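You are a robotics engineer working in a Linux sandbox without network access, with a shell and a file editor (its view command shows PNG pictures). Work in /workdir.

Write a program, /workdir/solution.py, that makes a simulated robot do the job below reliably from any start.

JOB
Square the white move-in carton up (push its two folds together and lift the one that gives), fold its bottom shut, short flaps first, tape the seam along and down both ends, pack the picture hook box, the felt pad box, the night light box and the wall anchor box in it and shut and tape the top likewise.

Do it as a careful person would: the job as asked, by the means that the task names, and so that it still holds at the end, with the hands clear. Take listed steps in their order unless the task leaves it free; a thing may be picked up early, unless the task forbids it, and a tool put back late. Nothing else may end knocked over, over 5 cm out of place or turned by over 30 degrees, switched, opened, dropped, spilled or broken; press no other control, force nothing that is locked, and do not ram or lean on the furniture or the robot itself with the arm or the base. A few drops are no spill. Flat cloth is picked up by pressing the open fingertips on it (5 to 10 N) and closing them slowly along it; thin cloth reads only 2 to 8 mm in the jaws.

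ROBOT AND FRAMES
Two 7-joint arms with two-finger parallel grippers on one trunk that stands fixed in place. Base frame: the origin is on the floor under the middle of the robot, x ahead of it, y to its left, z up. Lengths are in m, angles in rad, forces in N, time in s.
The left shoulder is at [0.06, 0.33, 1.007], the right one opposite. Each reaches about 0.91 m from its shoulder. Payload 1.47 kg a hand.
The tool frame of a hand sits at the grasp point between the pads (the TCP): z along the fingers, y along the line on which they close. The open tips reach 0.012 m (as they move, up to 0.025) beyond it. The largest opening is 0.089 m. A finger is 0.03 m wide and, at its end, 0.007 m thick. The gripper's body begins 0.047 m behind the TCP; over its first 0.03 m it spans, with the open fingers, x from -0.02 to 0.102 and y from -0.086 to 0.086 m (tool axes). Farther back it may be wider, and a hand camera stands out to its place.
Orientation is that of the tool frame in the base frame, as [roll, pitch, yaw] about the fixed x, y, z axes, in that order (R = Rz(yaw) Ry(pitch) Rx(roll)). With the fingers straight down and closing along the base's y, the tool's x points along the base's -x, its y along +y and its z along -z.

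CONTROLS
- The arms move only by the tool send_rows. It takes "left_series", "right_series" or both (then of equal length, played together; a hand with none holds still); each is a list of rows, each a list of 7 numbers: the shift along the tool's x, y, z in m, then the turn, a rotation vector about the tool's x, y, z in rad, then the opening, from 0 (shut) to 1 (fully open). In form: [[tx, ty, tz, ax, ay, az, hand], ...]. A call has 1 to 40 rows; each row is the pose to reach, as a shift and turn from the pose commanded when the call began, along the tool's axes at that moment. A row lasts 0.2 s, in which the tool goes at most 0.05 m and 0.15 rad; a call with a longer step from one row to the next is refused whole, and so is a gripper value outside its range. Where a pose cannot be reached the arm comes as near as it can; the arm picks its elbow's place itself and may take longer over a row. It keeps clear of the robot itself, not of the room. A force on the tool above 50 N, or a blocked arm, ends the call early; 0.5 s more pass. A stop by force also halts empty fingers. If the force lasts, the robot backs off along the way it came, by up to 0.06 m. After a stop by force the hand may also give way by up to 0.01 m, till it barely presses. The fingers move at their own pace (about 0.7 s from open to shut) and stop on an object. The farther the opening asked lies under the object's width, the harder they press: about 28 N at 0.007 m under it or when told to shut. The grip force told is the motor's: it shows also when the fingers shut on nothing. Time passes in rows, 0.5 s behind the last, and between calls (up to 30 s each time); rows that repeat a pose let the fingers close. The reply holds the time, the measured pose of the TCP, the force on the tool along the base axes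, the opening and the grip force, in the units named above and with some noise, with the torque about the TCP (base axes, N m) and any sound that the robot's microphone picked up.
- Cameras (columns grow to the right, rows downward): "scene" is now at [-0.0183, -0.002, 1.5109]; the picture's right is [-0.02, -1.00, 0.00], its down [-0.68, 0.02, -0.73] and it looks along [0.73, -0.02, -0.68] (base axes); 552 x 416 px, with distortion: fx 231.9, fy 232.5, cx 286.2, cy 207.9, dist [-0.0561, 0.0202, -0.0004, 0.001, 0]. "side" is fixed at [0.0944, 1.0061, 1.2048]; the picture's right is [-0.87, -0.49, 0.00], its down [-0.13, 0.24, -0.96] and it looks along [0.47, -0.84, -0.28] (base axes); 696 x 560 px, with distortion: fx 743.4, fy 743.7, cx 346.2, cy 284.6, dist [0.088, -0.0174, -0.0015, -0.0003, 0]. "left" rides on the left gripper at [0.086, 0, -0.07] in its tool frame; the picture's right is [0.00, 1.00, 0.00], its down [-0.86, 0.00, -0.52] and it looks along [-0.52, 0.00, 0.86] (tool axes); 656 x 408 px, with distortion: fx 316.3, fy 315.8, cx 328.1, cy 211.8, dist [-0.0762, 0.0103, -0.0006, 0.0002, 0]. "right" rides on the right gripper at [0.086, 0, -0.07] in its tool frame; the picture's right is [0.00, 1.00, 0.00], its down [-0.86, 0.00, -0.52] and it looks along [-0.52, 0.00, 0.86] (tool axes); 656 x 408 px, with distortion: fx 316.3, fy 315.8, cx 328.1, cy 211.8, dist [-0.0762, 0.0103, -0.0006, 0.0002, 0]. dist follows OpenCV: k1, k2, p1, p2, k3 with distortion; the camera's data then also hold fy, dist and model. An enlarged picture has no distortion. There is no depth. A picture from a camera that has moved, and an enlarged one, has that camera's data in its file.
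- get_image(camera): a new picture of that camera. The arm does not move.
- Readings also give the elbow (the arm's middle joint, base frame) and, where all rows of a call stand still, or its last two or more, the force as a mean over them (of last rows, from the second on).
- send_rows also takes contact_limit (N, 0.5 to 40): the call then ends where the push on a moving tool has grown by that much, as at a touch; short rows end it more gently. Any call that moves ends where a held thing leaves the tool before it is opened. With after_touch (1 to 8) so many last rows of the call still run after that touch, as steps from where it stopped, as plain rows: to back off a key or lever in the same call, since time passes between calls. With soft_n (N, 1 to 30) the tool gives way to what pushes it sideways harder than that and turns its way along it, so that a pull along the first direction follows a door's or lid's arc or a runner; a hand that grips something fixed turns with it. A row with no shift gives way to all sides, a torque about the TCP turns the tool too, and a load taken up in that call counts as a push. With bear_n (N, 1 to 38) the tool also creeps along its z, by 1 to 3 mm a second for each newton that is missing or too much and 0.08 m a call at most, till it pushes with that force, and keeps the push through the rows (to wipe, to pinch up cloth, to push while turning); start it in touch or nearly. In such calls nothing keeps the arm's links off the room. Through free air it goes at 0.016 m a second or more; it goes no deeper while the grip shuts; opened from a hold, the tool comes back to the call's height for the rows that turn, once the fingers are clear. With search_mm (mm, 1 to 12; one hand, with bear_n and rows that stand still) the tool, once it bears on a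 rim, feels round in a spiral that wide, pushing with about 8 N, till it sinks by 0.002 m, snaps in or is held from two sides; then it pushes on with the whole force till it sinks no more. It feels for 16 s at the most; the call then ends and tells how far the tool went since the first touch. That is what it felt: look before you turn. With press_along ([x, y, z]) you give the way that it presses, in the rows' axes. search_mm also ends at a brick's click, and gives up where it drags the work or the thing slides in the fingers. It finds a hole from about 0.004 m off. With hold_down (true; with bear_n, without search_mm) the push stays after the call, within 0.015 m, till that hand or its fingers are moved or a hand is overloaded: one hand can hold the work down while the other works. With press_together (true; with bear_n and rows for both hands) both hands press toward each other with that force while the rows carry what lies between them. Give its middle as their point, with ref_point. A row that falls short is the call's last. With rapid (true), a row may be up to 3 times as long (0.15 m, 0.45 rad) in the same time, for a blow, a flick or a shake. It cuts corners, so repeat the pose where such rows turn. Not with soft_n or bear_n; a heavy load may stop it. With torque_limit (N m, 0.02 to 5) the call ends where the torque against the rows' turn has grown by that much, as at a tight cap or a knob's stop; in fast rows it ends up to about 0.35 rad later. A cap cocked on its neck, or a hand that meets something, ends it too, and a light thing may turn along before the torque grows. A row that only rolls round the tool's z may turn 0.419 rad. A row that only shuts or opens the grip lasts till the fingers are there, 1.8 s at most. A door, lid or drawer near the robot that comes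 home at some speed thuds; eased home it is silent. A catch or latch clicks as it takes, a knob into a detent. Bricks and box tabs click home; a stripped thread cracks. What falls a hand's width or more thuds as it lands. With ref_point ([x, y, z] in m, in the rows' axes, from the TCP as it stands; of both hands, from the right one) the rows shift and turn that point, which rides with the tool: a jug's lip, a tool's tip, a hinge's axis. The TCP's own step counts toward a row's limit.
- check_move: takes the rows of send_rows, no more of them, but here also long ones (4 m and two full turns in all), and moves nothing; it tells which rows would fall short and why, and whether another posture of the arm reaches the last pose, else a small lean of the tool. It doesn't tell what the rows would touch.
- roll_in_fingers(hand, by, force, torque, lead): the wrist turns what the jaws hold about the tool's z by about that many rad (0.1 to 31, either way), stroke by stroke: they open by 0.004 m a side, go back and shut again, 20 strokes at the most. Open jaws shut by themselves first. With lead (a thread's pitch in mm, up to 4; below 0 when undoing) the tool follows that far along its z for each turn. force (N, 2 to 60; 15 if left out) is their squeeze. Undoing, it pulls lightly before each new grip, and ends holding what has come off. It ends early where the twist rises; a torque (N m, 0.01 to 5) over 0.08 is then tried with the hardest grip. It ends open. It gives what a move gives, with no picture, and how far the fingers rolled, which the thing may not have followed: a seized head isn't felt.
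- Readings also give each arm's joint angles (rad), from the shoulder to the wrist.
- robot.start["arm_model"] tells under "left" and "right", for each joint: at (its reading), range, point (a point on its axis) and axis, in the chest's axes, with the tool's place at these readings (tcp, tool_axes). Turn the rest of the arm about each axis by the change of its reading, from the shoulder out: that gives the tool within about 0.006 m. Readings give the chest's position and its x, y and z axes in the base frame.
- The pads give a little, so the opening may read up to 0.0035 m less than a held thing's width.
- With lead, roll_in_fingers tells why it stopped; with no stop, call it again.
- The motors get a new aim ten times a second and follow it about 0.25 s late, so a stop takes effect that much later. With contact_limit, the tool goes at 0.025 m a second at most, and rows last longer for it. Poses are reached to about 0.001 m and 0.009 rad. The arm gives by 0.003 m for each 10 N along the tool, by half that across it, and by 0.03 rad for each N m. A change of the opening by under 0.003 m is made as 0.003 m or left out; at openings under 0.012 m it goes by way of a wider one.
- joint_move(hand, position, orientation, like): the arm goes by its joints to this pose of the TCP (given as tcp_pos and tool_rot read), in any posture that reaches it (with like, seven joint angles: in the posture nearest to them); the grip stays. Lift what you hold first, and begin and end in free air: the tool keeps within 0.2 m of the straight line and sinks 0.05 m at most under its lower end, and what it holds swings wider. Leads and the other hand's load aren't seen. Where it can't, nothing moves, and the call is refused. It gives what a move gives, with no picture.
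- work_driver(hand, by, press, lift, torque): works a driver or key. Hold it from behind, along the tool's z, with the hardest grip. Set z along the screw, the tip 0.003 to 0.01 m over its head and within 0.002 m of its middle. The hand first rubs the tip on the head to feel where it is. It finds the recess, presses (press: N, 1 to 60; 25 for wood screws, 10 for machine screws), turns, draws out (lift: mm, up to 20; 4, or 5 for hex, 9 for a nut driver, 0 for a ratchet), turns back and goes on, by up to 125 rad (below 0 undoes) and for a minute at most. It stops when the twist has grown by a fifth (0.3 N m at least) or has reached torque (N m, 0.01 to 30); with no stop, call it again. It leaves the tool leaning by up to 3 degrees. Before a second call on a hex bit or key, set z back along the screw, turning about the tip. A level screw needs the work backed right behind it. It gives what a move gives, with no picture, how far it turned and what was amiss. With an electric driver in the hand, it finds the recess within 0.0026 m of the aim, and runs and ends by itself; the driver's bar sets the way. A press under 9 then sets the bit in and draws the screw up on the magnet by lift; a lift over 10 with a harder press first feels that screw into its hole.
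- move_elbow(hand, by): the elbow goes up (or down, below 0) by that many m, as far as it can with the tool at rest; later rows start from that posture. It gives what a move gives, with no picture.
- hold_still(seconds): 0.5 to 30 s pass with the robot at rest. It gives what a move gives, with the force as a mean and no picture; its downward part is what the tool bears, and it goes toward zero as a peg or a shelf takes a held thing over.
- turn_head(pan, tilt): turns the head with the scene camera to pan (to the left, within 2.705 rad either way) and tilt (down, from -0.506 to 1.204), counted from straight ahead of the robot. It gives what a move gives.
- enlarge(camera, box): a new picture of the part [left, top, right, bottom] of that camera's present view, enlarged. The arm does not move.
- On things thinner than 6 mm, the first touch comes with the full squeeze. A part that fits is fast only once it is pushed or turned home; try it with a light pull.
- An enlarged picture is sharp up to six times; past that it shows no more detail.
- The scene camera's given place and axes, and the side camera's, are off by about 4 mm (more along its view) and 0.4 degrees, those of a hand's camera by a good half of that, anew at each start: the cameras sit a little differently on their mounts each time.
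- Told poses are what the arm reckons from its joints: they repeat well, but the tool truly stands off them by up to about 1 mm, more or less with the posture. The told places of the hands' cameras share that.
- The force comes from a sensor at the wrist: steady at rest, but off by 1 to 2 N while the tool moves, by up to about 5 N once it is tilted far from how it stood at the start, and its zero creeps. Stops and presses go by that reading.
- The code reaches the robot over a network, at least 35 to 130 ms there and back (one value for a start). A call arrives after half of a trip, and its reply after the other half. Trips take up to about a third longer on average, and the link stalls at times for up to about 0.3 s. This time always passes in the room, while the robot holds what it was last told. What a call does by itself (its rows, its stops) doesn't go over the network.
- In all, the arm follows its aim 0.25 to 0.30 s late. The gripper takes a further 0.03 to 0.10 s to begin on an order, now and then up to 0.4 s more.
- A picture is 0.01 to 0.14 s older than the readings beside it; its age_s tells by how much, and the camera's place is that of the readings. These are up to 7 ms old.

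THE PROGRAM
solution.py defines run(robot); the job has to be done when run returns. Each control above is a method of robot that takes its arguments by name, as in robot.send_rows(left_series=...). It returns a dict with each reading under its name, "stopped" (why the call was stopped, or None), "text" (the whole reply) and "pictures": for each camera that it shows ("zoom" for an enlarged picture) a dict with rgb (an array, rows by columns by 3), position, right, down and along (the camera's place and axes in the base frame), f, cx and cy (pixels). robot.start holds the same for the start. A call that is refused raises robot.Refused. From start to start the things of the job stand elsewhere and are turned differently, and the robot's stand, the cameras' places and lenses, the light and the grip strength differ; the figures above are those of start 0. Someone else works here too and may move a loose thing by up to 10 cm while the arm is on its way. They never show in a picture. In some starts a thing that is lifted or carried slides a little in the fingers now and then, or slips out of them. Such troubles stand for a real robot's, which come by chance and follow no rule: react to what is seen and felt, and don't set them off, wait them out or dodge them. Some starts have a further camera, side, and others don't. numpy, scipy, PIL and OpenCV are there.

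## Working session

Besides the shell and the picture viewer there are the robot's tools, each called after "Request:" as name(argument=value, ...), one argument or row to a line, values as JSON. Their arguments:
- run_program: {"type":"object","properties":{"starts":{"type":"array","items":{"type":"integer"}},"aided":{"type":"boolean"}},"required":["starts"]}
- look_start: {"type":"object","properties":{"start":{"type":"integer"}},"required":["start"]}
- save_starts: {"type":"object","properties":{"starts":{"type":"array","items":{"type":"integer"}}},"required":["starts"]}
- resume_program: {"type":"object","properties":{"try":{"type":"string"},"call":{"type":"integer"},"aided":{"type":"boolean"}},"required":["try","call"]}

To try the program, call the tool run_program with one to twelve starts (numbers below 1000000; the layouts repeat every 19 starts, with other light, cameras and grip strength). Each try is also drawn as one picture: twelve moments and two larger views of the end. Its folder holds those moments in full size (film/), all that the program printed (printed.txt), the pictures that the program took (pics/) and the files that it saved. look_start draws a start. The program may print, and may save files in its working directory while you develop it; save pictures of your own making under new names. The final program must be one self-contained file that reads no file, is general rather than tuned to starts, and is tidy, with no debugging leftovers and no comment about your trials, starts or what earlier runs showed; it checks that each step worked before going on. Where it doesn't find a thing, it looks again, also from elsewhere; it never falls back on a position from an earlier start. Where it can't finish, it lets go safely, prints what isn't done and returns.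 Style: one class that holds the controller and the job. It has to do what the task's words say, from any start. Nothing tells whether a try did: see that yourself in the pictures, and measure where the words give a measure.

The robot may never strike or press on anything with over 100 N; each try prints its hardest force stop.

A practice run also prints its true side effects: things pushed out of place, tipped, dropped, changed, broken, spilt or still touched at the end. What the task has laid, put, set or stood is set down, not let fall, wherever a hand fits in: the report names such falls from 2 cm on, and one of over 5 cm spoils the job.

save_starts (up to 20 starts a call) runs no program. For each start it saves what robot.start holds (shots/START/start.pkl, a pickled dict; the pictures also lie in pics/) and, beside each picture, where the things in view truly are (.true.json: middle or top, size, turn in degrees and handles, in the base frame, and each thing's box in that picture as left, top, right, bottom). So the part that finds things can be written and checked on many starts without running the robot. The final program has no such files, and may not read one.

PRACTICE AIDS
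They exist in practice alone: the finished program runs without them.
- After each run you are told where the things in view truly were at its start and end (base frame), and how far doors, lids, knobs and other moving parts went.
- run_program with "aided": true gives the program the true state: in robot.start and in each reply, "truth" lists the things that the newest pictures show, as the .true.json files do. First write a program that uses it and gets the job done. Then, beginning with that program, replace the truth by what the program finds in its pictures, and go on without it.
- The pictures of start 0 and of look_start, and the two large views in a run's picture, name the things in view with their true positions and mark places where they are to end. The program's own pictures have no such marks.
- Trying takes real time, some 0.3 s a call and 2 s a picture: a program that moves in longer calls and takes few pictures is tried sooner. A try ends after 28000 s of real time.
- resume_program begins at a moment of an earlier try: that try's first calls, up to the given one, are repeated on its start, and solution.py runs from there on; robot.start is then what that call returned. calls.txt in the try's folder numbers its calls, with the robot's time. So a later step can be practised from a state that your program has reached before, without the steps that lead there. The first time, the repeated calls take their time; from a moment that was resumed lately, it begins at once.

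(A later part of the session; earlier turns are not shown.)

```bash
cd /workdir; d=runs/096_start140; sed -n '/=== x6/,/trouble136/p' $d/log.txt | cut -c1-200; ls $d/pics/*.png | sed -n '22,36p'
```

```text
=== x6 call 95 t=238 carton (0.6230,-0.1465,-15.2) L0.3,0.4,0.6,1.5,-0.4,1.0,-2.4 R-0.2,0.5,0.6,1.3,-0.3,1.1,0.7
96 R0.531,-0.540,0.905 F0.0,-0.1,0.6 | 
  fit 77 (0.6135,-0.5141,0.9) -> (0.6169,-0.5153,0.4) seen 1.00 0.2s
98 R0.534,-0.542,0.811 F-0.1,0.2,0.0 | 
99 R0.534,-0.541,0.776 F0.1,-0.1,-0.1 | 
100 R0.534,-0.541,0.776 F0.0,0.4,-0.4 w0.0219 | gun=0.580,-0.524,0.769/0/0
  sight [ 0.0034 -0.0011  0.    ] [ 0.0009  0.001   0.0008 -0.0021 -0.001   0.0043]
  note pitch 0 grip 27.9
102 R0.531,-0.487,0.867 F0.3,0.0,4.6 w0.0219 | inhand=48,-18,12/6
103 R0.648,-0.395,0.978 F0.5,0.1,3.5 | gun=0.677,-0.402,0.900/-61/83
104 | 
  where
=== trouble104 call 104 t=260 carton (0.6230,-0.1465,-15.2) L0.3,0.4,0.6,1.5,-0.4,1.0,-2.4 R-1.1,0.8,0.7,1.7,1.1,1.4,0.4
105 R0.648,-0.395,0.978 F0.6,0.0,0.5 | gun=0.652,-0.396,0.885/-159/82
106 R0.648,-0.395,1.006 F-0.1,0.3,2.1 stopped in row 3 (right hand): the held thing left the tool; the commanded pose is now the measured one | gun=0.651,-0.392,0.886/-166/85
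107 R0.647,-0.395,1.039 F0.4,-0.1,0.3 | gun=0.627,-0.479,0.770/155/178
108 L0.531,-0.119,1.035 F0.2,0.2,0.2 | gun=0.623,-0.487,0.767/156/176
109 L0.531,-0.119,1.096 F0.3,0.3,0.1 | 
110 R0.380,-0.640,1.080 F0.3,-0.3,0.0 | 
111 R0.380,-0.640,1.080 F0.3,-0.1,-0.1 JOINTMOVE | 
112 L0.420,0.439,1.084 F-0.1,0.3,0.1 | 
113 L0.380,0.641,1.079 F-0.2,0.2,-0.2 | 
  note DROPPED (0, 1) ([0.623, -0.487, 0.767], 156.0, 176, [0.702, -0.54, 0.761]) carton [0.603, -0.22, 0.866] -16.0
=== drop115 call 115 t=280 carton (0.6230,-0.1465,-15.2) L-0.7,-0.1,-0.0,1.8,-0.0,1.4,-0.8 R-0.8,-0.1,0.0,1.8,-0.0,1.4,-0.8
  fit 78 (0.6169,-0.5153,0.4) -> (0.6241,-0.4973,-8.1) seen 0.22 0.2s
  note fallen (90, 7) (0.8520,-0.6240,-31.2) ([0.623, -0.487, 0.767], 156.0, 176, 'handle off [-44.  18.   2.]')
119 R0.712,-0.538,0.914 F0.5,-0.2,0.6 | t-sh=0.941,-0.662,0.786/0/0
120 R0.741,-0.555,0.820 F0.4,-0.4,0.2 | 
121 R0.755,-0.564,0.773 F0.0,-0.1,0.0 | 
122 R0.755,-0.564,0.773 F0.8,0.0,0.0 w0.0228 | gun=0.627,-0.481,0.768/153/176
123 R0.522,-0.451,0.778 F-0.1,-0.2,-1.3 w0.0219 QR0.2,0.3,-0.4,2.4,-0.6,0.3,1.0 | gun=0.409,-0.348,0.774/143/169
124 R0.517,-0.456,0.784 F0.2,-0.9,-3.9 w0.0219 | gun=0.428,-0.339,0.797/127/126
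125 R0.516,-0.457,0.783 F0.1,-0.3,-0.1 | 
126 R0.528,-0.418,0.812 F0.1,-0.1,0.1 heard: thud | C=0.609,-0.189,0.866/-18/90
127 R0.380,-0.640,1.080 F-0.2,0.2,-0.1 | 
128 R0.380,-0.640,1.080 F0.0,0.1,-0.1 JOINTMOVE | 
  fit 79 (0.6169,-0.5153,0.4) -> (0.6301,-0.5243,2.3) seen 0.00 0.2s
134 R0.450,-0.480,1.100 F0.2,0.0,0.5 | 
136 R0.380,-0.640,1.081 F-0.2,0.2,-0.1 | 
!! Trouble: the tape gun is not to be seen
  where attempt:1838 fetch_gun:1646 find_fallen_gun:1950 find_fallen_gun:889
=== trouble136 call 136 t=333 carton (0.6230,-0.1465,-15.2) L-0.7,-0.1,-0.0,1.8,-0.0,1.4,-0.8 R-0.7,-0.1,-0.1,1.8,-0.0,1.4,-0.8
runs/096_start140/pics/079_zoom.png
runs/096_start140/pics/087_zoom.png
runs/096_start140/pics/088_zoom.png
runs/096_start140/pics/093_zoom.png
runs/096_start140/pics/112_zoom.png
runs/096_start140/pics/116_zoom.png
runs/096_start140/pics/123_right.png
runs/096_start140/pics/128_right.png
runs/096_start140/pics/143_scene.png
runs/096_start140/pics/144_zoom.png
runs/096_start140/pics/145_zoom.png
runs/096_start140/pics/146_zoom.png
runs/096_start140/pics/147_zoom.png
runs/096_start140/pics/160_zoom.png
runs/096_start140/pics/161_zoom.png
```

```bash
cd /workdir; ls; wc -l v/final_095.py solution.py src/*.py; diff -rq src src_095
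```

```text
__pycache__
a.sh
build.sh
caltest.py
caltest2.py
caltest3.py
caltest4.py
caltest5.py
caltest_lib.py
cam.py
clear.py
depthtest.py
dry.py
e.py
ed.py
exp1.py
g.py
g1.py
g2.py
gt.py
gunrest.py
ih.py
jumps.py
keep
kin.py
l.sh
lay.pkl
lib.py
lib0.py
m.sh
mont.py
p.sh
p1.py
p2.py
pics
plan.py
roll2.py
rolls.pkl
rolls.py
runs
shots
sliptest.py
solution.py
src
src_064
src_077
src_079
src_083
src_087
src_088
src_092
src_094
src_095
start0
steps.txt
summ.py
t.py
tabs.py
v
  1752 v/final_095.py
  2055 solution.py
   517 src/a_head.py
   199 src/b_ctrl.py
   250 src/c_see.py
   837 src/d_job.py
    65 src/e_run.py
   130 src/z_dev.py
  5805 total
Files src/a_head.py and src_095/a_head.py differ
Files src/c_see.py and src_095/c_see.py differ
Files src/d_job.py and src_095/d_job.py differ
Files src/z_dev.py and src_095/z_dev.py differ
092: 114-125 all printed done, no side effects; 114 gun slid (retry), 117 long flap caught (retry); pics lost in restart
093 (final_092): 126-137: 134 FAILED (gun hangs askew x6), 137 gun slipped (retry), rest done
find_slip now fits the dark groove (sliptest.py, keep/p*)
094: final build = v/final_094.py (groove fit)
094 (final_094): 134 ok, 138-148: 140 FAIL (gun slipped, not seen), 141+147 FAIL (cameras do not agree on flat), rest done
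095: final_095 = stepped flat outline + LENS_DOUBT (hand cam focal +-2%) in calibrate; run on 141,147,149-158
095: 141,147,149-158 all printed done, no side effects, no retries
```

```bash
cd /workdir; cat src/a_head.py
```

```text
"""Square up a flat carton, tape its bottom, pack four small boxes and tape its top."""
import contextlib
import math
import re
from collections import namedtuple
from functools import partial
from itertools import takewhile

import cv2
import numpy as np
from scipy.optimize import least_squares
from scipy.spatial.transform import Rotation

HANDS = ("left", "right")
SIDES = {"left": 1, "right": -1}
UP = np.array([0.0, 0.0, 1.0])
AHEAD = np.array([1.0, 0.0, 0.0])
TABLE = 0.74
LEFT_HALF, RIGHT_HALF = np.array([0.68, 0.14, TABLE]), np.array([0.68, -0.48, TABLE])

# The carton: walls between their creases, card and flaps.
LENGTH, WIDTH, HEIGHT, CARD, FLAP = 0.22, 0.15, 0.102, 0.0035, 0.075
SHORT_HINGE = HEIGHT / 2 - 0.004          # above the walls' middle
SHEAR = 2                                 # degrees by which the creases spring back with the short flaps folded in
FLAT = (LENGTH + WIDTH, HEIGHT + 2 * FLAP)
FLAT_TOP = TABLE + 0.008
ON_FLAPS = TABLE + FLAP + HEIGHT / 2      # height of the walls' middle, bottom up
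ON_END = TABLE + (LENGTH + CARD) / 2      # the same, standing on an end
UPRIGHT = TABLE + (HEIGHT + CARD) / 2     # the same, standing on its bottom

# How its upper flaps may stand: the left, the near, the right and the far one, in degrees inward.
ALL_UP, LONG_UP, SHORT_UP = (0, 0, 0, 0), (0, None, 0, None), (None, 0, None, 0)
FAR_UP, AJAR, SHUT = (None, None, None, 0), (45, None, 45, None), (None,) * 4
SHORT_SPRUNG = ((None, 55, None, 0), (None, 55, None, 55))
SPREAD = {"left": -35, "right": -85}      # beyond where the long flaps rest while the carton is packed

# The boxes in packing order, with the colours of their lids. They go into two stacks across the seam.
Box = namedtuple("Box", "name length width height label stripe")
BOXES = (
    Box("picture hook box", 0.082, 0.052, 0.034, "yellow", "black"),
    Box("felt pad box", 0.084, 0.048, 0.028, "green", "white"),
    Box("night light box", 0.078, 0.056, 0.038, "azure", "yellow"),
    Box("wall anchor box", 0.080, 0.050, 0.033, "red", "white"),
)
BOARD = TABLE + 0.009                     # what they lie on at first
FLOOR = TABLE + 0.009                     # of the upright carton
STACKS = ((0.032, 26), (-0.043, 0))       # near edge along the seam, and the lean that clears the end wall
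BOX_PITCH = 20                            # of the fingers, which keeps the camera above the carton's rim

# The tape gun lying on its side; x runs from the middle of its roll toward its tip.
GUN = namedtuple("Tool", "name")("tape gun")
GUN_GRIP = np.array([-0.083, -0.0255, TABLE + 0.036])
GUN_RIM = np.array([0.106, -0.064, TABLE + 0.001])   # what it leans on when it is tilted
GUN_BUTT = np.array([-0.1885, -0.0255, TABLE + 0.029])
ROLLER = np.array([0.108, -0.0595, TABLE + 0.030])
ROLLER_RADIUS = 0.0125
HUB_RADIUS, ROLL_RADIUS, ROLL_TOP = 0.0365, 0.054, TABLE + 0.055
# How it comes to rest after a fall, and to where it is then tipped: rolled about its handle, with its tip raised.
ON_PLATE = (0, 0)
GUN_RESTS = {ON_PLATE: ON_PLATE, (90, 7): (38, 3), (180, 4): (260, 0), (270, 21): (332, 6)}
HANDLE_HOLDS = ((0.08, 20, 0), (0.09, 0, 180), (0.08, 35, 0), (0.08, -15, 180), (0.03, 20, 0), (0.03, 0, 180),
                (0.03, -30, 180), (0.08, 50, 0), (0.03, 50, 0))      # from the butt, lean toward it, camera's heading
TAPE_ENDS = {ON_FLAPS: 0.066, UPRIGHT: 0.050}        # how far the roller goes down an end wall
NEAR_LEAN = 63                            # of the gun at the near wall, which it then meets almost end on

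OPEN = 0.089
FAST, EASY, SLOW = 0.04, 0.012, 0.004     # metres a row
SHOULDERS = {"left": np.array([0.06, 0.33, 1.007]), "right": np.array([0.06, -0.33, 1.007])}
PARKED = {"left": np.array([0.38, 0.64, 1.08]), "right": np.array([0.38, -0.64, 1.08])}
LEAST_TWIST = {"left": -225.0, "right": -170.0}
HAND_CORNERS = np.array([(x, y * side, z) for side in (-1, 1) for x, y, z in (
    (0.0, 0.09, -0.055), (0.108, 0.02, -0.068), (-0.058, 0.02, -0.122), (-0.038, 0.051, -0.15))])
SIGHT_DOUBT = np.array([0.006] * 3 + [0.007] * 3)    # of the scene camera's place and axes
LENS_DOUBT = np.linspace(0.96, 1.04, 9)              # of a hand camera's scale

MAP_CORNER, MAP_CELL, MAP_SHAPE = np.array([0.25, -0.9]), 0.004, (220, 380)

Pose = namedtuple("Pose", "at axes gap", defaults=(None,))
Place = namedtuple("Place", "x y yaw")
Shape = namedtuple("Shape", "base rise flaps", defaults=((),))


class Trouble(Exception):
    """A step has not worked."""


class OutOfReach(Trouble):
    """An arm has fallen short of its pose."""


def sin(degrees):
    return math.sin(math.radians(degrees))


def cos(degrees):
    return math.cos(math.radians(degrees))


def wrap(degrees, period=360.0):
    return (degrees + period / 2) % period - period / 2


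def unit(vector):
    return np.asarray(vector, float) / np.linalg.norm(vector)


def heading(degrees):
    return np.array([cos(degrees), sin(degrees), 0.0])


def bearing(vector):
    return math.degrees(math.atan2(vector[1], vector[0]))


def point(place, along=0.0, across=0.0, z=0.0):
    """A point given in the frame of a thing on the table; z is its height above the floor."""
    c, s = cos(place.yaw), sin(place.yaw)
    return np.array([place.x + along * c - across * s, place.y + along * s + across * c, z])


def between(start, end, share):
    return Place(*(a + (b - a) * share for a, b in zip(start, end)))


def apart(one, other):
    return math.hypot(one.x - other.x, one.y - other.y)


def frame(z, x):
    """Tool axes with the fingers along z and the camera toward x."""
    z = unit(z)
    x = unit(x - z * (x @ z))
    y = np.array([z[1] * x[2] - z[2] * x[1], z[2] * x[0] - z[0] * x[2], z[0] * x[1] - z[1] * x[0]])
    return np.column_stack([x, y, z])


def leaning(toward, degrees, camera):
    """Tool axes with the fingers down and the wrist leaning toward a direction."""
    return frame(-UP * cos(degrees) - toward * sin(degrees), camera)


def finger_reach(gap):
    """How far the fingertips stand beyond the TCP at this opening."""
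    return math.sqrt(0.055 ** 2 - (gap / 2 - 0.009) ** 2) - 0.0298


def tips_at(at, axes, gap=0.0):
    """The pose that has the middle between the fingertips at this point."""
    return Pose(at - axes[:, 2] * finger_reach(gap), axes, gap)


def touching(at, normal, axes, gap=0.0):
    """The pose whose fingertips just touch the face that has this point and normal."""
    depth = 0.014 * abs(axes[:, 0] @ normal) + (gap / 2 + 0.007) * abs(axes[:, 1] @ normal)
    return tips_at(at + normal * depth, axes, gap)


def shifted(pose, by):
    return pose._replace(at=pose.at + by)


def joined(outer, inner):
    """A pose that is given in the frame of another, in the frame that holds that one."""
    return Pose(outer.at + outer.axes @ inner.at, outer.axes @ inner.axes, inner.gap)


def inverse(pose):
    return Pose(-pose.axes.T @ pose.at, pose.axes.T, pose.gap)


def crosswise(place):
    """The direction across a thing that points away from the robot."""
    return heading(wrap(place.yaw + 90, 180))


def lying_pose(place, z=0.0):
    return Pose(point(place, z=z), frame(UP, heading(place.yaw)))


def swing_twist(axes):
    """Split tool axes into the tilt from straight down and the camera's heading."""
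    z = axes[:, 2]
    level = math.hypot(z[0], z[1])
    swing = np.array([z[1], -z[0], 0.0]) * (math.atan2(level, -z[2]) / max(level, 1e-9))
    return swing, bearing(Rotation.from_rotvec(-swing).apply(axes[:, 0]))


def from_swing_twist(swing, twist):
    return Rotation.from_rotvec(swing).as_matrix() @ frame(-UP, heading(twist))


def turn_between(one, other):
    return Rotation.from_matrix(one.T @ other).as_rotvec()


def spare_reach(hand, pose):
    """How far the wrist stays inside the range of its arm, neither stretched nor folded."""
    z = pose.axes[:, 2]
    offset = pose.at - 0.247 * z - SHOULDERS[hand]
    axial = offset @ z
    span = np.hypot(axial, np.sqrt(np.maximum((offset ** 2).sum(-1) - axial ** 2, 0.0)) - 0.076)
    return np.minimum(0.645 - span, span - 0.125)


def within_reach(hand, pose, spare=0.012):
    """A pose in free air, drawn toward the shoulder as far as the arm needs."""
    back = unit((SHOULDERS[hand] - pose.at) * [1, 1, 0])
    for distance in np.arange(0.0, 0.2, 0.002):
        if spare_reach(hand, shifted(pose, back * distance)) > spare:
            return shifted(pose, back * distance)
    return pose


def spare_room(carton, pose):
    """How far a hand stays from the upright carton and its spread flaps."""
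    corners = pose.at + HAND_CORNERS @ pose.axes.T
    along, across = local(carton, corners)
    side = WIDTH / 2 + np.interp(corners[:, 2], [UPRIGHT + HEIGHT / 2, UPRIGHT + HEIGHT / 2 + FLAP], [0.003, 0.035])
    return np.max([abs(along) - LENGTH / 2, abs(across) - side, corners[:, 2] - TABLE - HEIGHT - FLAP], axis=0).min()


def corrected(picture, error):
    """The picture with its camera shifted and turned."""
    turn = Rotation.from_rotvec(error[3:])
    return dict(picture, position=picture["position"] + error[:3],
                **{key: turn.apply(picture[key]) for key in ("right", "down", "along")})


def magnified(picture, scale):
    """The picture with its camera's focal length scaled."""
    return dict(picture, f=picture["f"] * scale, fy=picture["fy"] * scale)


def project(picture, points):
    """Pixels (column, row) of points in the base frame."""
    offset = np.asarray(points, float) - np.asarray(picture["position"])
    depth = np.maximum(offset @ np.asarray(picture["along"]), 1e-3)
    x = np.clip(offset @ np.asarray(picture["right"]) / depth, -2.0, 2.0)
    y = np.clip(offset @ np.asarray(picture["down"]) / depth, -2.0, 2.0)
    if picture.get("dist") is not None:
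        k1, k2, p1, p2, k3 = picture["dist"]
        r = x * x + y * y
        bulge = 1 + r * (k1 + r * (k2 + r * k3))
        x, y = (x * bulge + 2 * p1 * x * y + p2 * (r + 2 * x * x),
                y * bulge + 2 * p2 * x * y + p1 * (r + 2 * y * y))
    return np.stack([picture["cx"] + picture["f"] * x,
                     picture["cy"] + (picture.get("fy") or picture["f"]) * y], -1)


def sight_lines(picture, pixels):
    """The directions in which the camera sees these pixels."""
    lens = np.array([[picture["f"], 0, picture["cx"]],
                     [0, picture.get("fy") or picture["f"], picture["cy"]],
                     [0, 0, 1]])
    level = cv2.undistortPoints(np.float64(pixels)[:, None], lens, np.float64(picture.get("dist", np.zeros(5))))[:, 0]
    return picture["along"] + level @ np.array([picture["right"], picture["down"]])


def sample(image, pixels, border=cv2.BORDER_REPLICATE):
    pixels = np.atleast_2d(pixels).astype(np.float32)
    grid = pixels if pixels.ndim == 3 else pixels[None]
    values = cv2.remap(image, grid[..., 0], grid[..., 1], cv2.INTER_LINEAR, borderMode=border)
    return values if pixels.ndim == 3 else values[0]


def placed(place, points):
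    """Points of a thing's own frame in the base frame."""
    c, s = cos(place.yaw), sin(place.yaw)
    return np.asarray(points) @ np.array([[c, s, 0], [-s, c, 0], [0, 0, 1]]) + [place.x, place.y, 0]


def local(place, points):
    """Points of the base frame along and across a thing."""
    offset = points - point(place)
    return offset @ heading(place.yaw), offset @ heading(place.yaw + 90)


def lattice(xs, ys, z):
    x, y = np.meshgrid(xs, ys, indexing="ij")
    return np.stack([x, y, np.full_like(x, z)], -1)


def patch(back, front, right, left):
    """Points that fill a rectangle in a thing's own frame."""
    along, across = (np.linspace(a, b, 2 + int((b - a) / 0.03)) for a, b in ((back, front), (right, left)))
    return lattice(along, across, 0.0).reshape(-1, 3)


MAP = lattice(*(MAP_CORNER[i] + MAP_CELL * np.arange(MAP_SHAPE[i]) for i in range(2)), 0.0)


def plan_view(picture, z):
    """The picture as a map of the level plane at height z; black where it is not seen."""
    return sample(picture["rgb"], project(picture, MAP + z * UP), cv2.BORDER_CONSTANT)


def colours(rgb):
    """Masks of the colours that tell the things apart."""
    r, g, b = np.moveaxis(np.log(rgb.astype(np.float32) + 8), -1, 0)
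    seen = rgb.max(-1) > 0
    return {
        "blue": (b - r > 0.22) & (b - g > 0.05),
        "azure": (b - r > 0.6) & (b - g > 0.22) & (b > math.log(90)),
        "white": (abs(b - r) < 0.22) & (abs(g - r) < 0.15) & (g > math.log(105)),
        "red": (r - g > 0.6) & (g - b < 0.25),
        "orange": (r - b > 0.75) & (g - b > 0.3) & (r - g > 0.28),
        "yellow": (g - b > 0.6) & (r - g < 0.28),
        "green": (g - r > 0.22) & (g - b > 0.1),
        "black": seen & (rgb.max(-1) < 75),
        "seen": seen,
    }


def best_match(layers, stencil, radius, yaws):
    """Place and score of the best match of a stencil, which gives one weight map a layer."""
    cells = np.arange(-round(radius / MAP_CELL), round(radius / MAP_CELL) + 1) * MAP_CELL
    x, y = np.meshgrid(cells, cells, indexing="ij")
    best = (-np.inf, None)
    for yaw in yaws:
        weights = stencil(x * cos(yaw) + y * sin(yaw), y * cos(yaw) - x * sin(yaw))
        shares = [cv2.filter2D(layer.astype(np.float32), -1, np.float32(weight / weight.sum()),
                               borderType=cv2.BORDER_CONSTANT) for layer, weight in zip(layers, weights)]
        score = np.prod(np.maximum(shares, 0.0), axis=0) ** (1 / len(layers))
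        cell = np.unravel_index(score.argmax(), score.shape)
        if score[cell] > best[0]:
            best = (float(score[cell]), Place(*(MAP_CORNER + MAP_CELL * np.array(cell)), float(yaw)))
    return best[1], best[0]


def outline(corners, closed=True):
    corners = [np.asarray(corner, float) for corner in corners]
    return list(zip(corners, corners[1:] + corners[:1] * closed))


def rectangle(length, width, z):
    return outline([(a * length / 2, b * width / 2, z) for a, b in ((1, 1), (-1, 1), (-1, -1), (1, -1))])


def circle(radius, z):
    return outline([heading(angle) * radius + UP * z for angle in range(0, 360, 15)])


def flat_panel(end, hinge, z):
    """The free edges of a panel of the flat carton's top layer; its fold, at height z, stands out beyond its flaps."""
    fold, cut, rim = end * (FLAT[0] + CARD) / 2, end * (FLAT[0] - CARD) / 2, hinge + FLAP + CARD / 2
    flaps = [[(cut, side * hinge, z), (cut, side * rim, z), ((WIDTH - LENGTH) / 2, side * rim, FLAT_TOP + CARD)]
             for side in (-1, 1)]
    return [edge for line in ([(fold, -hinge, z), (fold, hinge, z)], *flaps) for edge in outline(line, closed=False)]


FLAT_EDGES = flat_panel(-1, SHORT_HINGE, FLAT_TOP - CARD / 2) + flat_panel(1, HEIGHT / 2, FLAT_TOP + CARD)
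GUN_EDGES = circle(ROLL_RADIUS, ROLL_TOP) + circle(HUB_RADIUS, ROLL_TOP) + [
    (np.array([-0.185, side, z]), np.array([-0.065, side, z]))
    for side, z in ((-0.0375, TABLE + 0.04), (-0.0135, TABLE + 0.02))]
HUB_SPOKES = np.array([np.outer(np.arange(0.02, 0.06, 0.0002), heading(angle)) + ROLL_TOP * UP
                       for angle in range(0, 360, 2)])
GUN_PADS = Pose(GUN_GRIP, frame(heading(90), AHEAD))


SPOKES = np.array([heading(angle) for angle in range(0, 360, 20)])
HANDLE_FACES = np.array([(0.0, 1.0, 0.0), (0.0, -1.0, 0.0), UP, -UP])
GUN_SKIN = {        # points and their normals
    "orange": np.array([(ROLL_RADIUS * way + (TABLE + z) * UP, way) for way in SPOKES for z in (0.015, 0.045)]
                       + [(0.045 * way + ROLL_TOP * UP, UP) for way in SPOKES]
                       + [(0.045 * way + (TABLE + 0.005) * UP, -UP) for way in SPOKES[2:8]]),
    "red": np.array([(GUN_BUTT + along * AHEAD + face * [0, 0.012, 0.017], face)
                     for face in HANDLE_FACES for along in np.linspace(0.006, 0.12, 10)]
                    + [(0.025 * way + ROLL_TOP * UP, UP) for way in SPOKES[::2]])}
GUN_HULL = np.array([*(ROLL_RADIUS * way + z * UP for way in SPOKES for z in (TABLE + 0.005, ROLL_TOP)),
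                     *(GUN_BUTT + (0, y, z) for y in (-0.012, 0.012) for z in (-0.017, 0.017)),
                     *(ROLLER + (0, -ROLLER_RADIUS, z) for z in (-0.025, 0.025)), GUN_RIM])


def resting(roll, pitch):
    """The gun on the table with its roll over the origin, turned by these angles."""
    turn = Rotation.from_euler("xy", [roll, -pitch], degrees=True).as_matrix()
    x, y, _ = turn @ UP * ROLLER[2]
    return Pose(np.array([-x, -y, TABLE - (GUN_HULL @ turn[2]).min()]), turn)


def match_gun(picture, guess, shift, turn, step):
    """The rest and the place at which the gun's colours match the picture best, and the share that does."""
    blur = 0.4 * step * picture["f"] / np.linalg.norm(point(guess, z=TABLE) - picture["position"])
    masks = {name: cv2.GaussianBlur(np.float32(mask), (0, 0), blur) for name, mask in colours(picture["rgb"]).items()}
    span = np.arange(-shift, shift + step / 2, step)
    offsets, best = lattice(span, span, 0.0).reshape(-1, 1, 3), (-1.0, ON_PLATE, guess)
    for rest in GUN_RESTS:
        for yaw in guess.yaw + np.arange(-turn, turn, 600 * step):
            gun, shares = joined(lying_pose(guess._replace(yaw=yaw)), resting(*rest)), []
            for name, skin in GUN_SKIN.items():
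                points, normals = gun.at + skin[:, 0] @ gun.axes.T, skin[:, 1] @ gun.axes.T
                facing = np.maximum(((picture["position"] - points) * normals).sum(1), 1e-6)
                shown = sample(masks[name], project(picture, points + offsets), cv2.BORDER_CONSTANT)
                shares.append(np.average(shown, 1, facing))
            score = np.sqrt(np.prod(shares, axis=0))
            if score.max() > best[0]:
                best = (score.max(), rest, Place(*(point(guess) + offsets[score.argmax(), 0])[:2], yaw))
    return best


def over_handle(rest, along, pitch, turn):
    """The hand on the handle of the fallen gun, leaning toward its butt, in the frame of its place."""
    gun = resting(*rest)
    spot = gun.at + gun.axes @ (GUN_BUTT + along * AHEAD)
    spot[2] = max(TABLE + 0.005, spot[2] - 0.018)
    return touching(spot, UP, leaning(-AHEAD, pitch, heading(turn)), 0.03)._replace(gap=0.0)


def gun_clearing(home):
    """A free place by the gun's home where the hand has the reach to tilt it."""
    return Place(min(home.x, 0.67), max(home.y, -0.55), -35.0)


def on_gun(pitch):
    """The hand on the gun's handle, in the gun's frame."""
    return Pose(GUN_GRIP, leaning(-AHEAD, pitch, AHEAD), 0.0)


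def slipped(hold, along, turn, aside=0.0):
    """A hold on the gun after that has slid along the pads and turned between them (in rad)."""
    pads = joined(GUN_PADS, inverse(lying_pose(Place(along, 0.0, math.degrees(turn)), aside)))
    return joined(pads, joined(inverse(GUN_PADS), hold))


def upright_hold(gun):
    """The most upright hold that is in reach: it leaves the wrist most room at the carton's near wall."""
    holds = [on_gun(pitch) for pitch in range(0, 36, 5)]
    return next((hold for hold in holds if spare_reach("right", joined(lying_pose(gun), hold)) > 0.012), holds[-1])


def block(length, width, height, foot=TABLE):
    return Shape(np.array([corner for corner, _ in rectangle(length, width, foot)]), UP * height)


def tube(angle):
    """The carton on its side with its end walls raised by this angle, in the frame of the flat."""
    fold = np.array([-FLAT[0] / 2, -FLAT[1] / 2, TABLE + CARD / 2])
    wall = np.array([WIDTH * cos(angle), 0.0, WIDTH * sin(angle) + CARD])
    return Shape(fold + [0 * AHEAD, LENGTH * AHEAD, LENGTH * AHEAD + wall, wall], np.array([0.0, FLAT[1], 0.0]))


def standing(middle, angles, shear=SHEAR):
    """The carton with its walls' middle at this height and those upper flaps that have an angle."""
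    base, rise, _ = block(LENGTH + CARD, WIDTH + CARD, middle + HEIGHT / 2 - TABLE)
    base[:, 0] += base[:, 1] * sin(shear if middle == ON_FLAPS else -shear)
    flaps = [(a + 0.005 * unit(b - a), b - 0.005 * unit(b - a),
              FLAP * (UP * cos(angle) - unit((a + b) * [1, 1, 0]) * sin(angle)))
             for (a, b), angle in zip(outline(base + rise), angles) if angle is not None]
    return Shape(base, rise, flaps)


ENDWISE = Shape(block(HEIGHT + FLAP, WIDTH + CARD, 0.0).base - FLAP / 2 * AHEAD, (LENGTH + CARD) * UP)


def seen_edges(picture, place, shape):
    """The edges of those faces of a prism that look toward the camera, and the outlines of its flaps."""
    def keyed(lines):
        return {tuple(np.round(a + b, 4)): (a, b) for a, b in lines}

    base, rise, flaps = shape
    eye = np.array([*local(place, np.asarray(picture["position"])), picture["position"][2]])
    edges = {}
    for face in [base, base + rise] + [np.array([a, b, b + rise, a + rise]) for a, b in outline(base)]:
        normal = unit(np.cross(face[1] - face[0], face[2] - face[1]))
        normal *= np.sign(normal @ (face.mean(0) - base.mean(0) - rise / 2))
        if normal @ unit(eye - face.mean(0)) > 0.08:
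            edges.update(keyed(outline(face)))
    for a, b, flap in flaps:
        edges.pop(*keyed([(a, b)]), None)
        edges.update(keyed(outline([a, a + flap, b + flap, b], closed=False)))
    return list(edges.values())


def fit_edges(picture, edges, guess, shift, turn):
    """Slide and turn a thing's edges onto those in the picture: its place and the share that is seen."""
    points, directions = [], []
    spacing = sum(np.linalg.norm(b - a) for a, b in edges) / 130
    for a, b in edges:
        count = max(1, round(np.linalg.norm(b - a) / spacing))
        points += [a + (b - a) * (i + 0.5) / count for i in range(count)]
        directions += [unit(b - a)] * count
    points, directions = np.array(points), np.array(directions)
    size = np.sqrt((points[:, :2] ** 2).sum(1).mean())
    metres = np.linalg.norm(placed(guess, points.mean(0)) - picture["position"]) / picture["f"]
    image = np.log(picture["rgb"].astype(np.float32) + 25)

    def contrast(view, place, offsets, across):
        pixels = project(picture, placed(place, points)[None] + offsets[:, None])
        tangent = project(picture, placed(place, points + 0.001 * directions)) - project(picture, placed(place, points))
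        normal = tangent[:, ::-1] * [1, -1] * across / (np.linalg.norm(tangent, axis=1, keepdims=True) + 1e-9)
        jump = np.linalg.norm(sample(view, pixels + normal) - sample(view, pixels - normal), axis=-1)
        return jump / (jump + 0.25)

    step = max(min(shift / 5, size / 22), 0.8 * metres)
    leads = [guess]
    while True:
        across = max(1.2, step / metres)
        view = cv2.GaussianBlur(image, (0, 0), 0.6 * across)
        span = np.arange(-round(shift / step), round(shift / step) + 1) * step
        offsets = lattice(span, span, 0.0).reshape(-1, 3)
        yaw_step = math.degrees(step / size)
        found = []
        for lead in leads:
            for k in range(-round(turn / yaw_step), round(turn / yaw_step) + 1):
                turned = lead._replace(yaw=lead.yaw + k * yaw_step)
                scores = contrast(view, turned, offsets, across).mean(1)
                found += [(scores[i], Place(turned.x + offsets[i, 0], turned.y + offsets[i, 1], turned.yaw))
                          for i in np.argsort(scores)[-12:]]
        leads = []
        for _, place in sorted(found, reverse=True):
            if len(leads) < 4 and all(apart(place, other) + size * abs(math.radians(place.yaw - other.yaw))
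                                      > 2.5 * step for other in leads):
                leads.append(place)
        if step < 0.6 * metres:
            seen = contrast(view, leads[0], np.zeros((1, 3)), 1.5) > 0.25
            return leads[0], float(seen.mean())
        shift, turn, step = step, yaw_step * (turn > 0), step / 2
```

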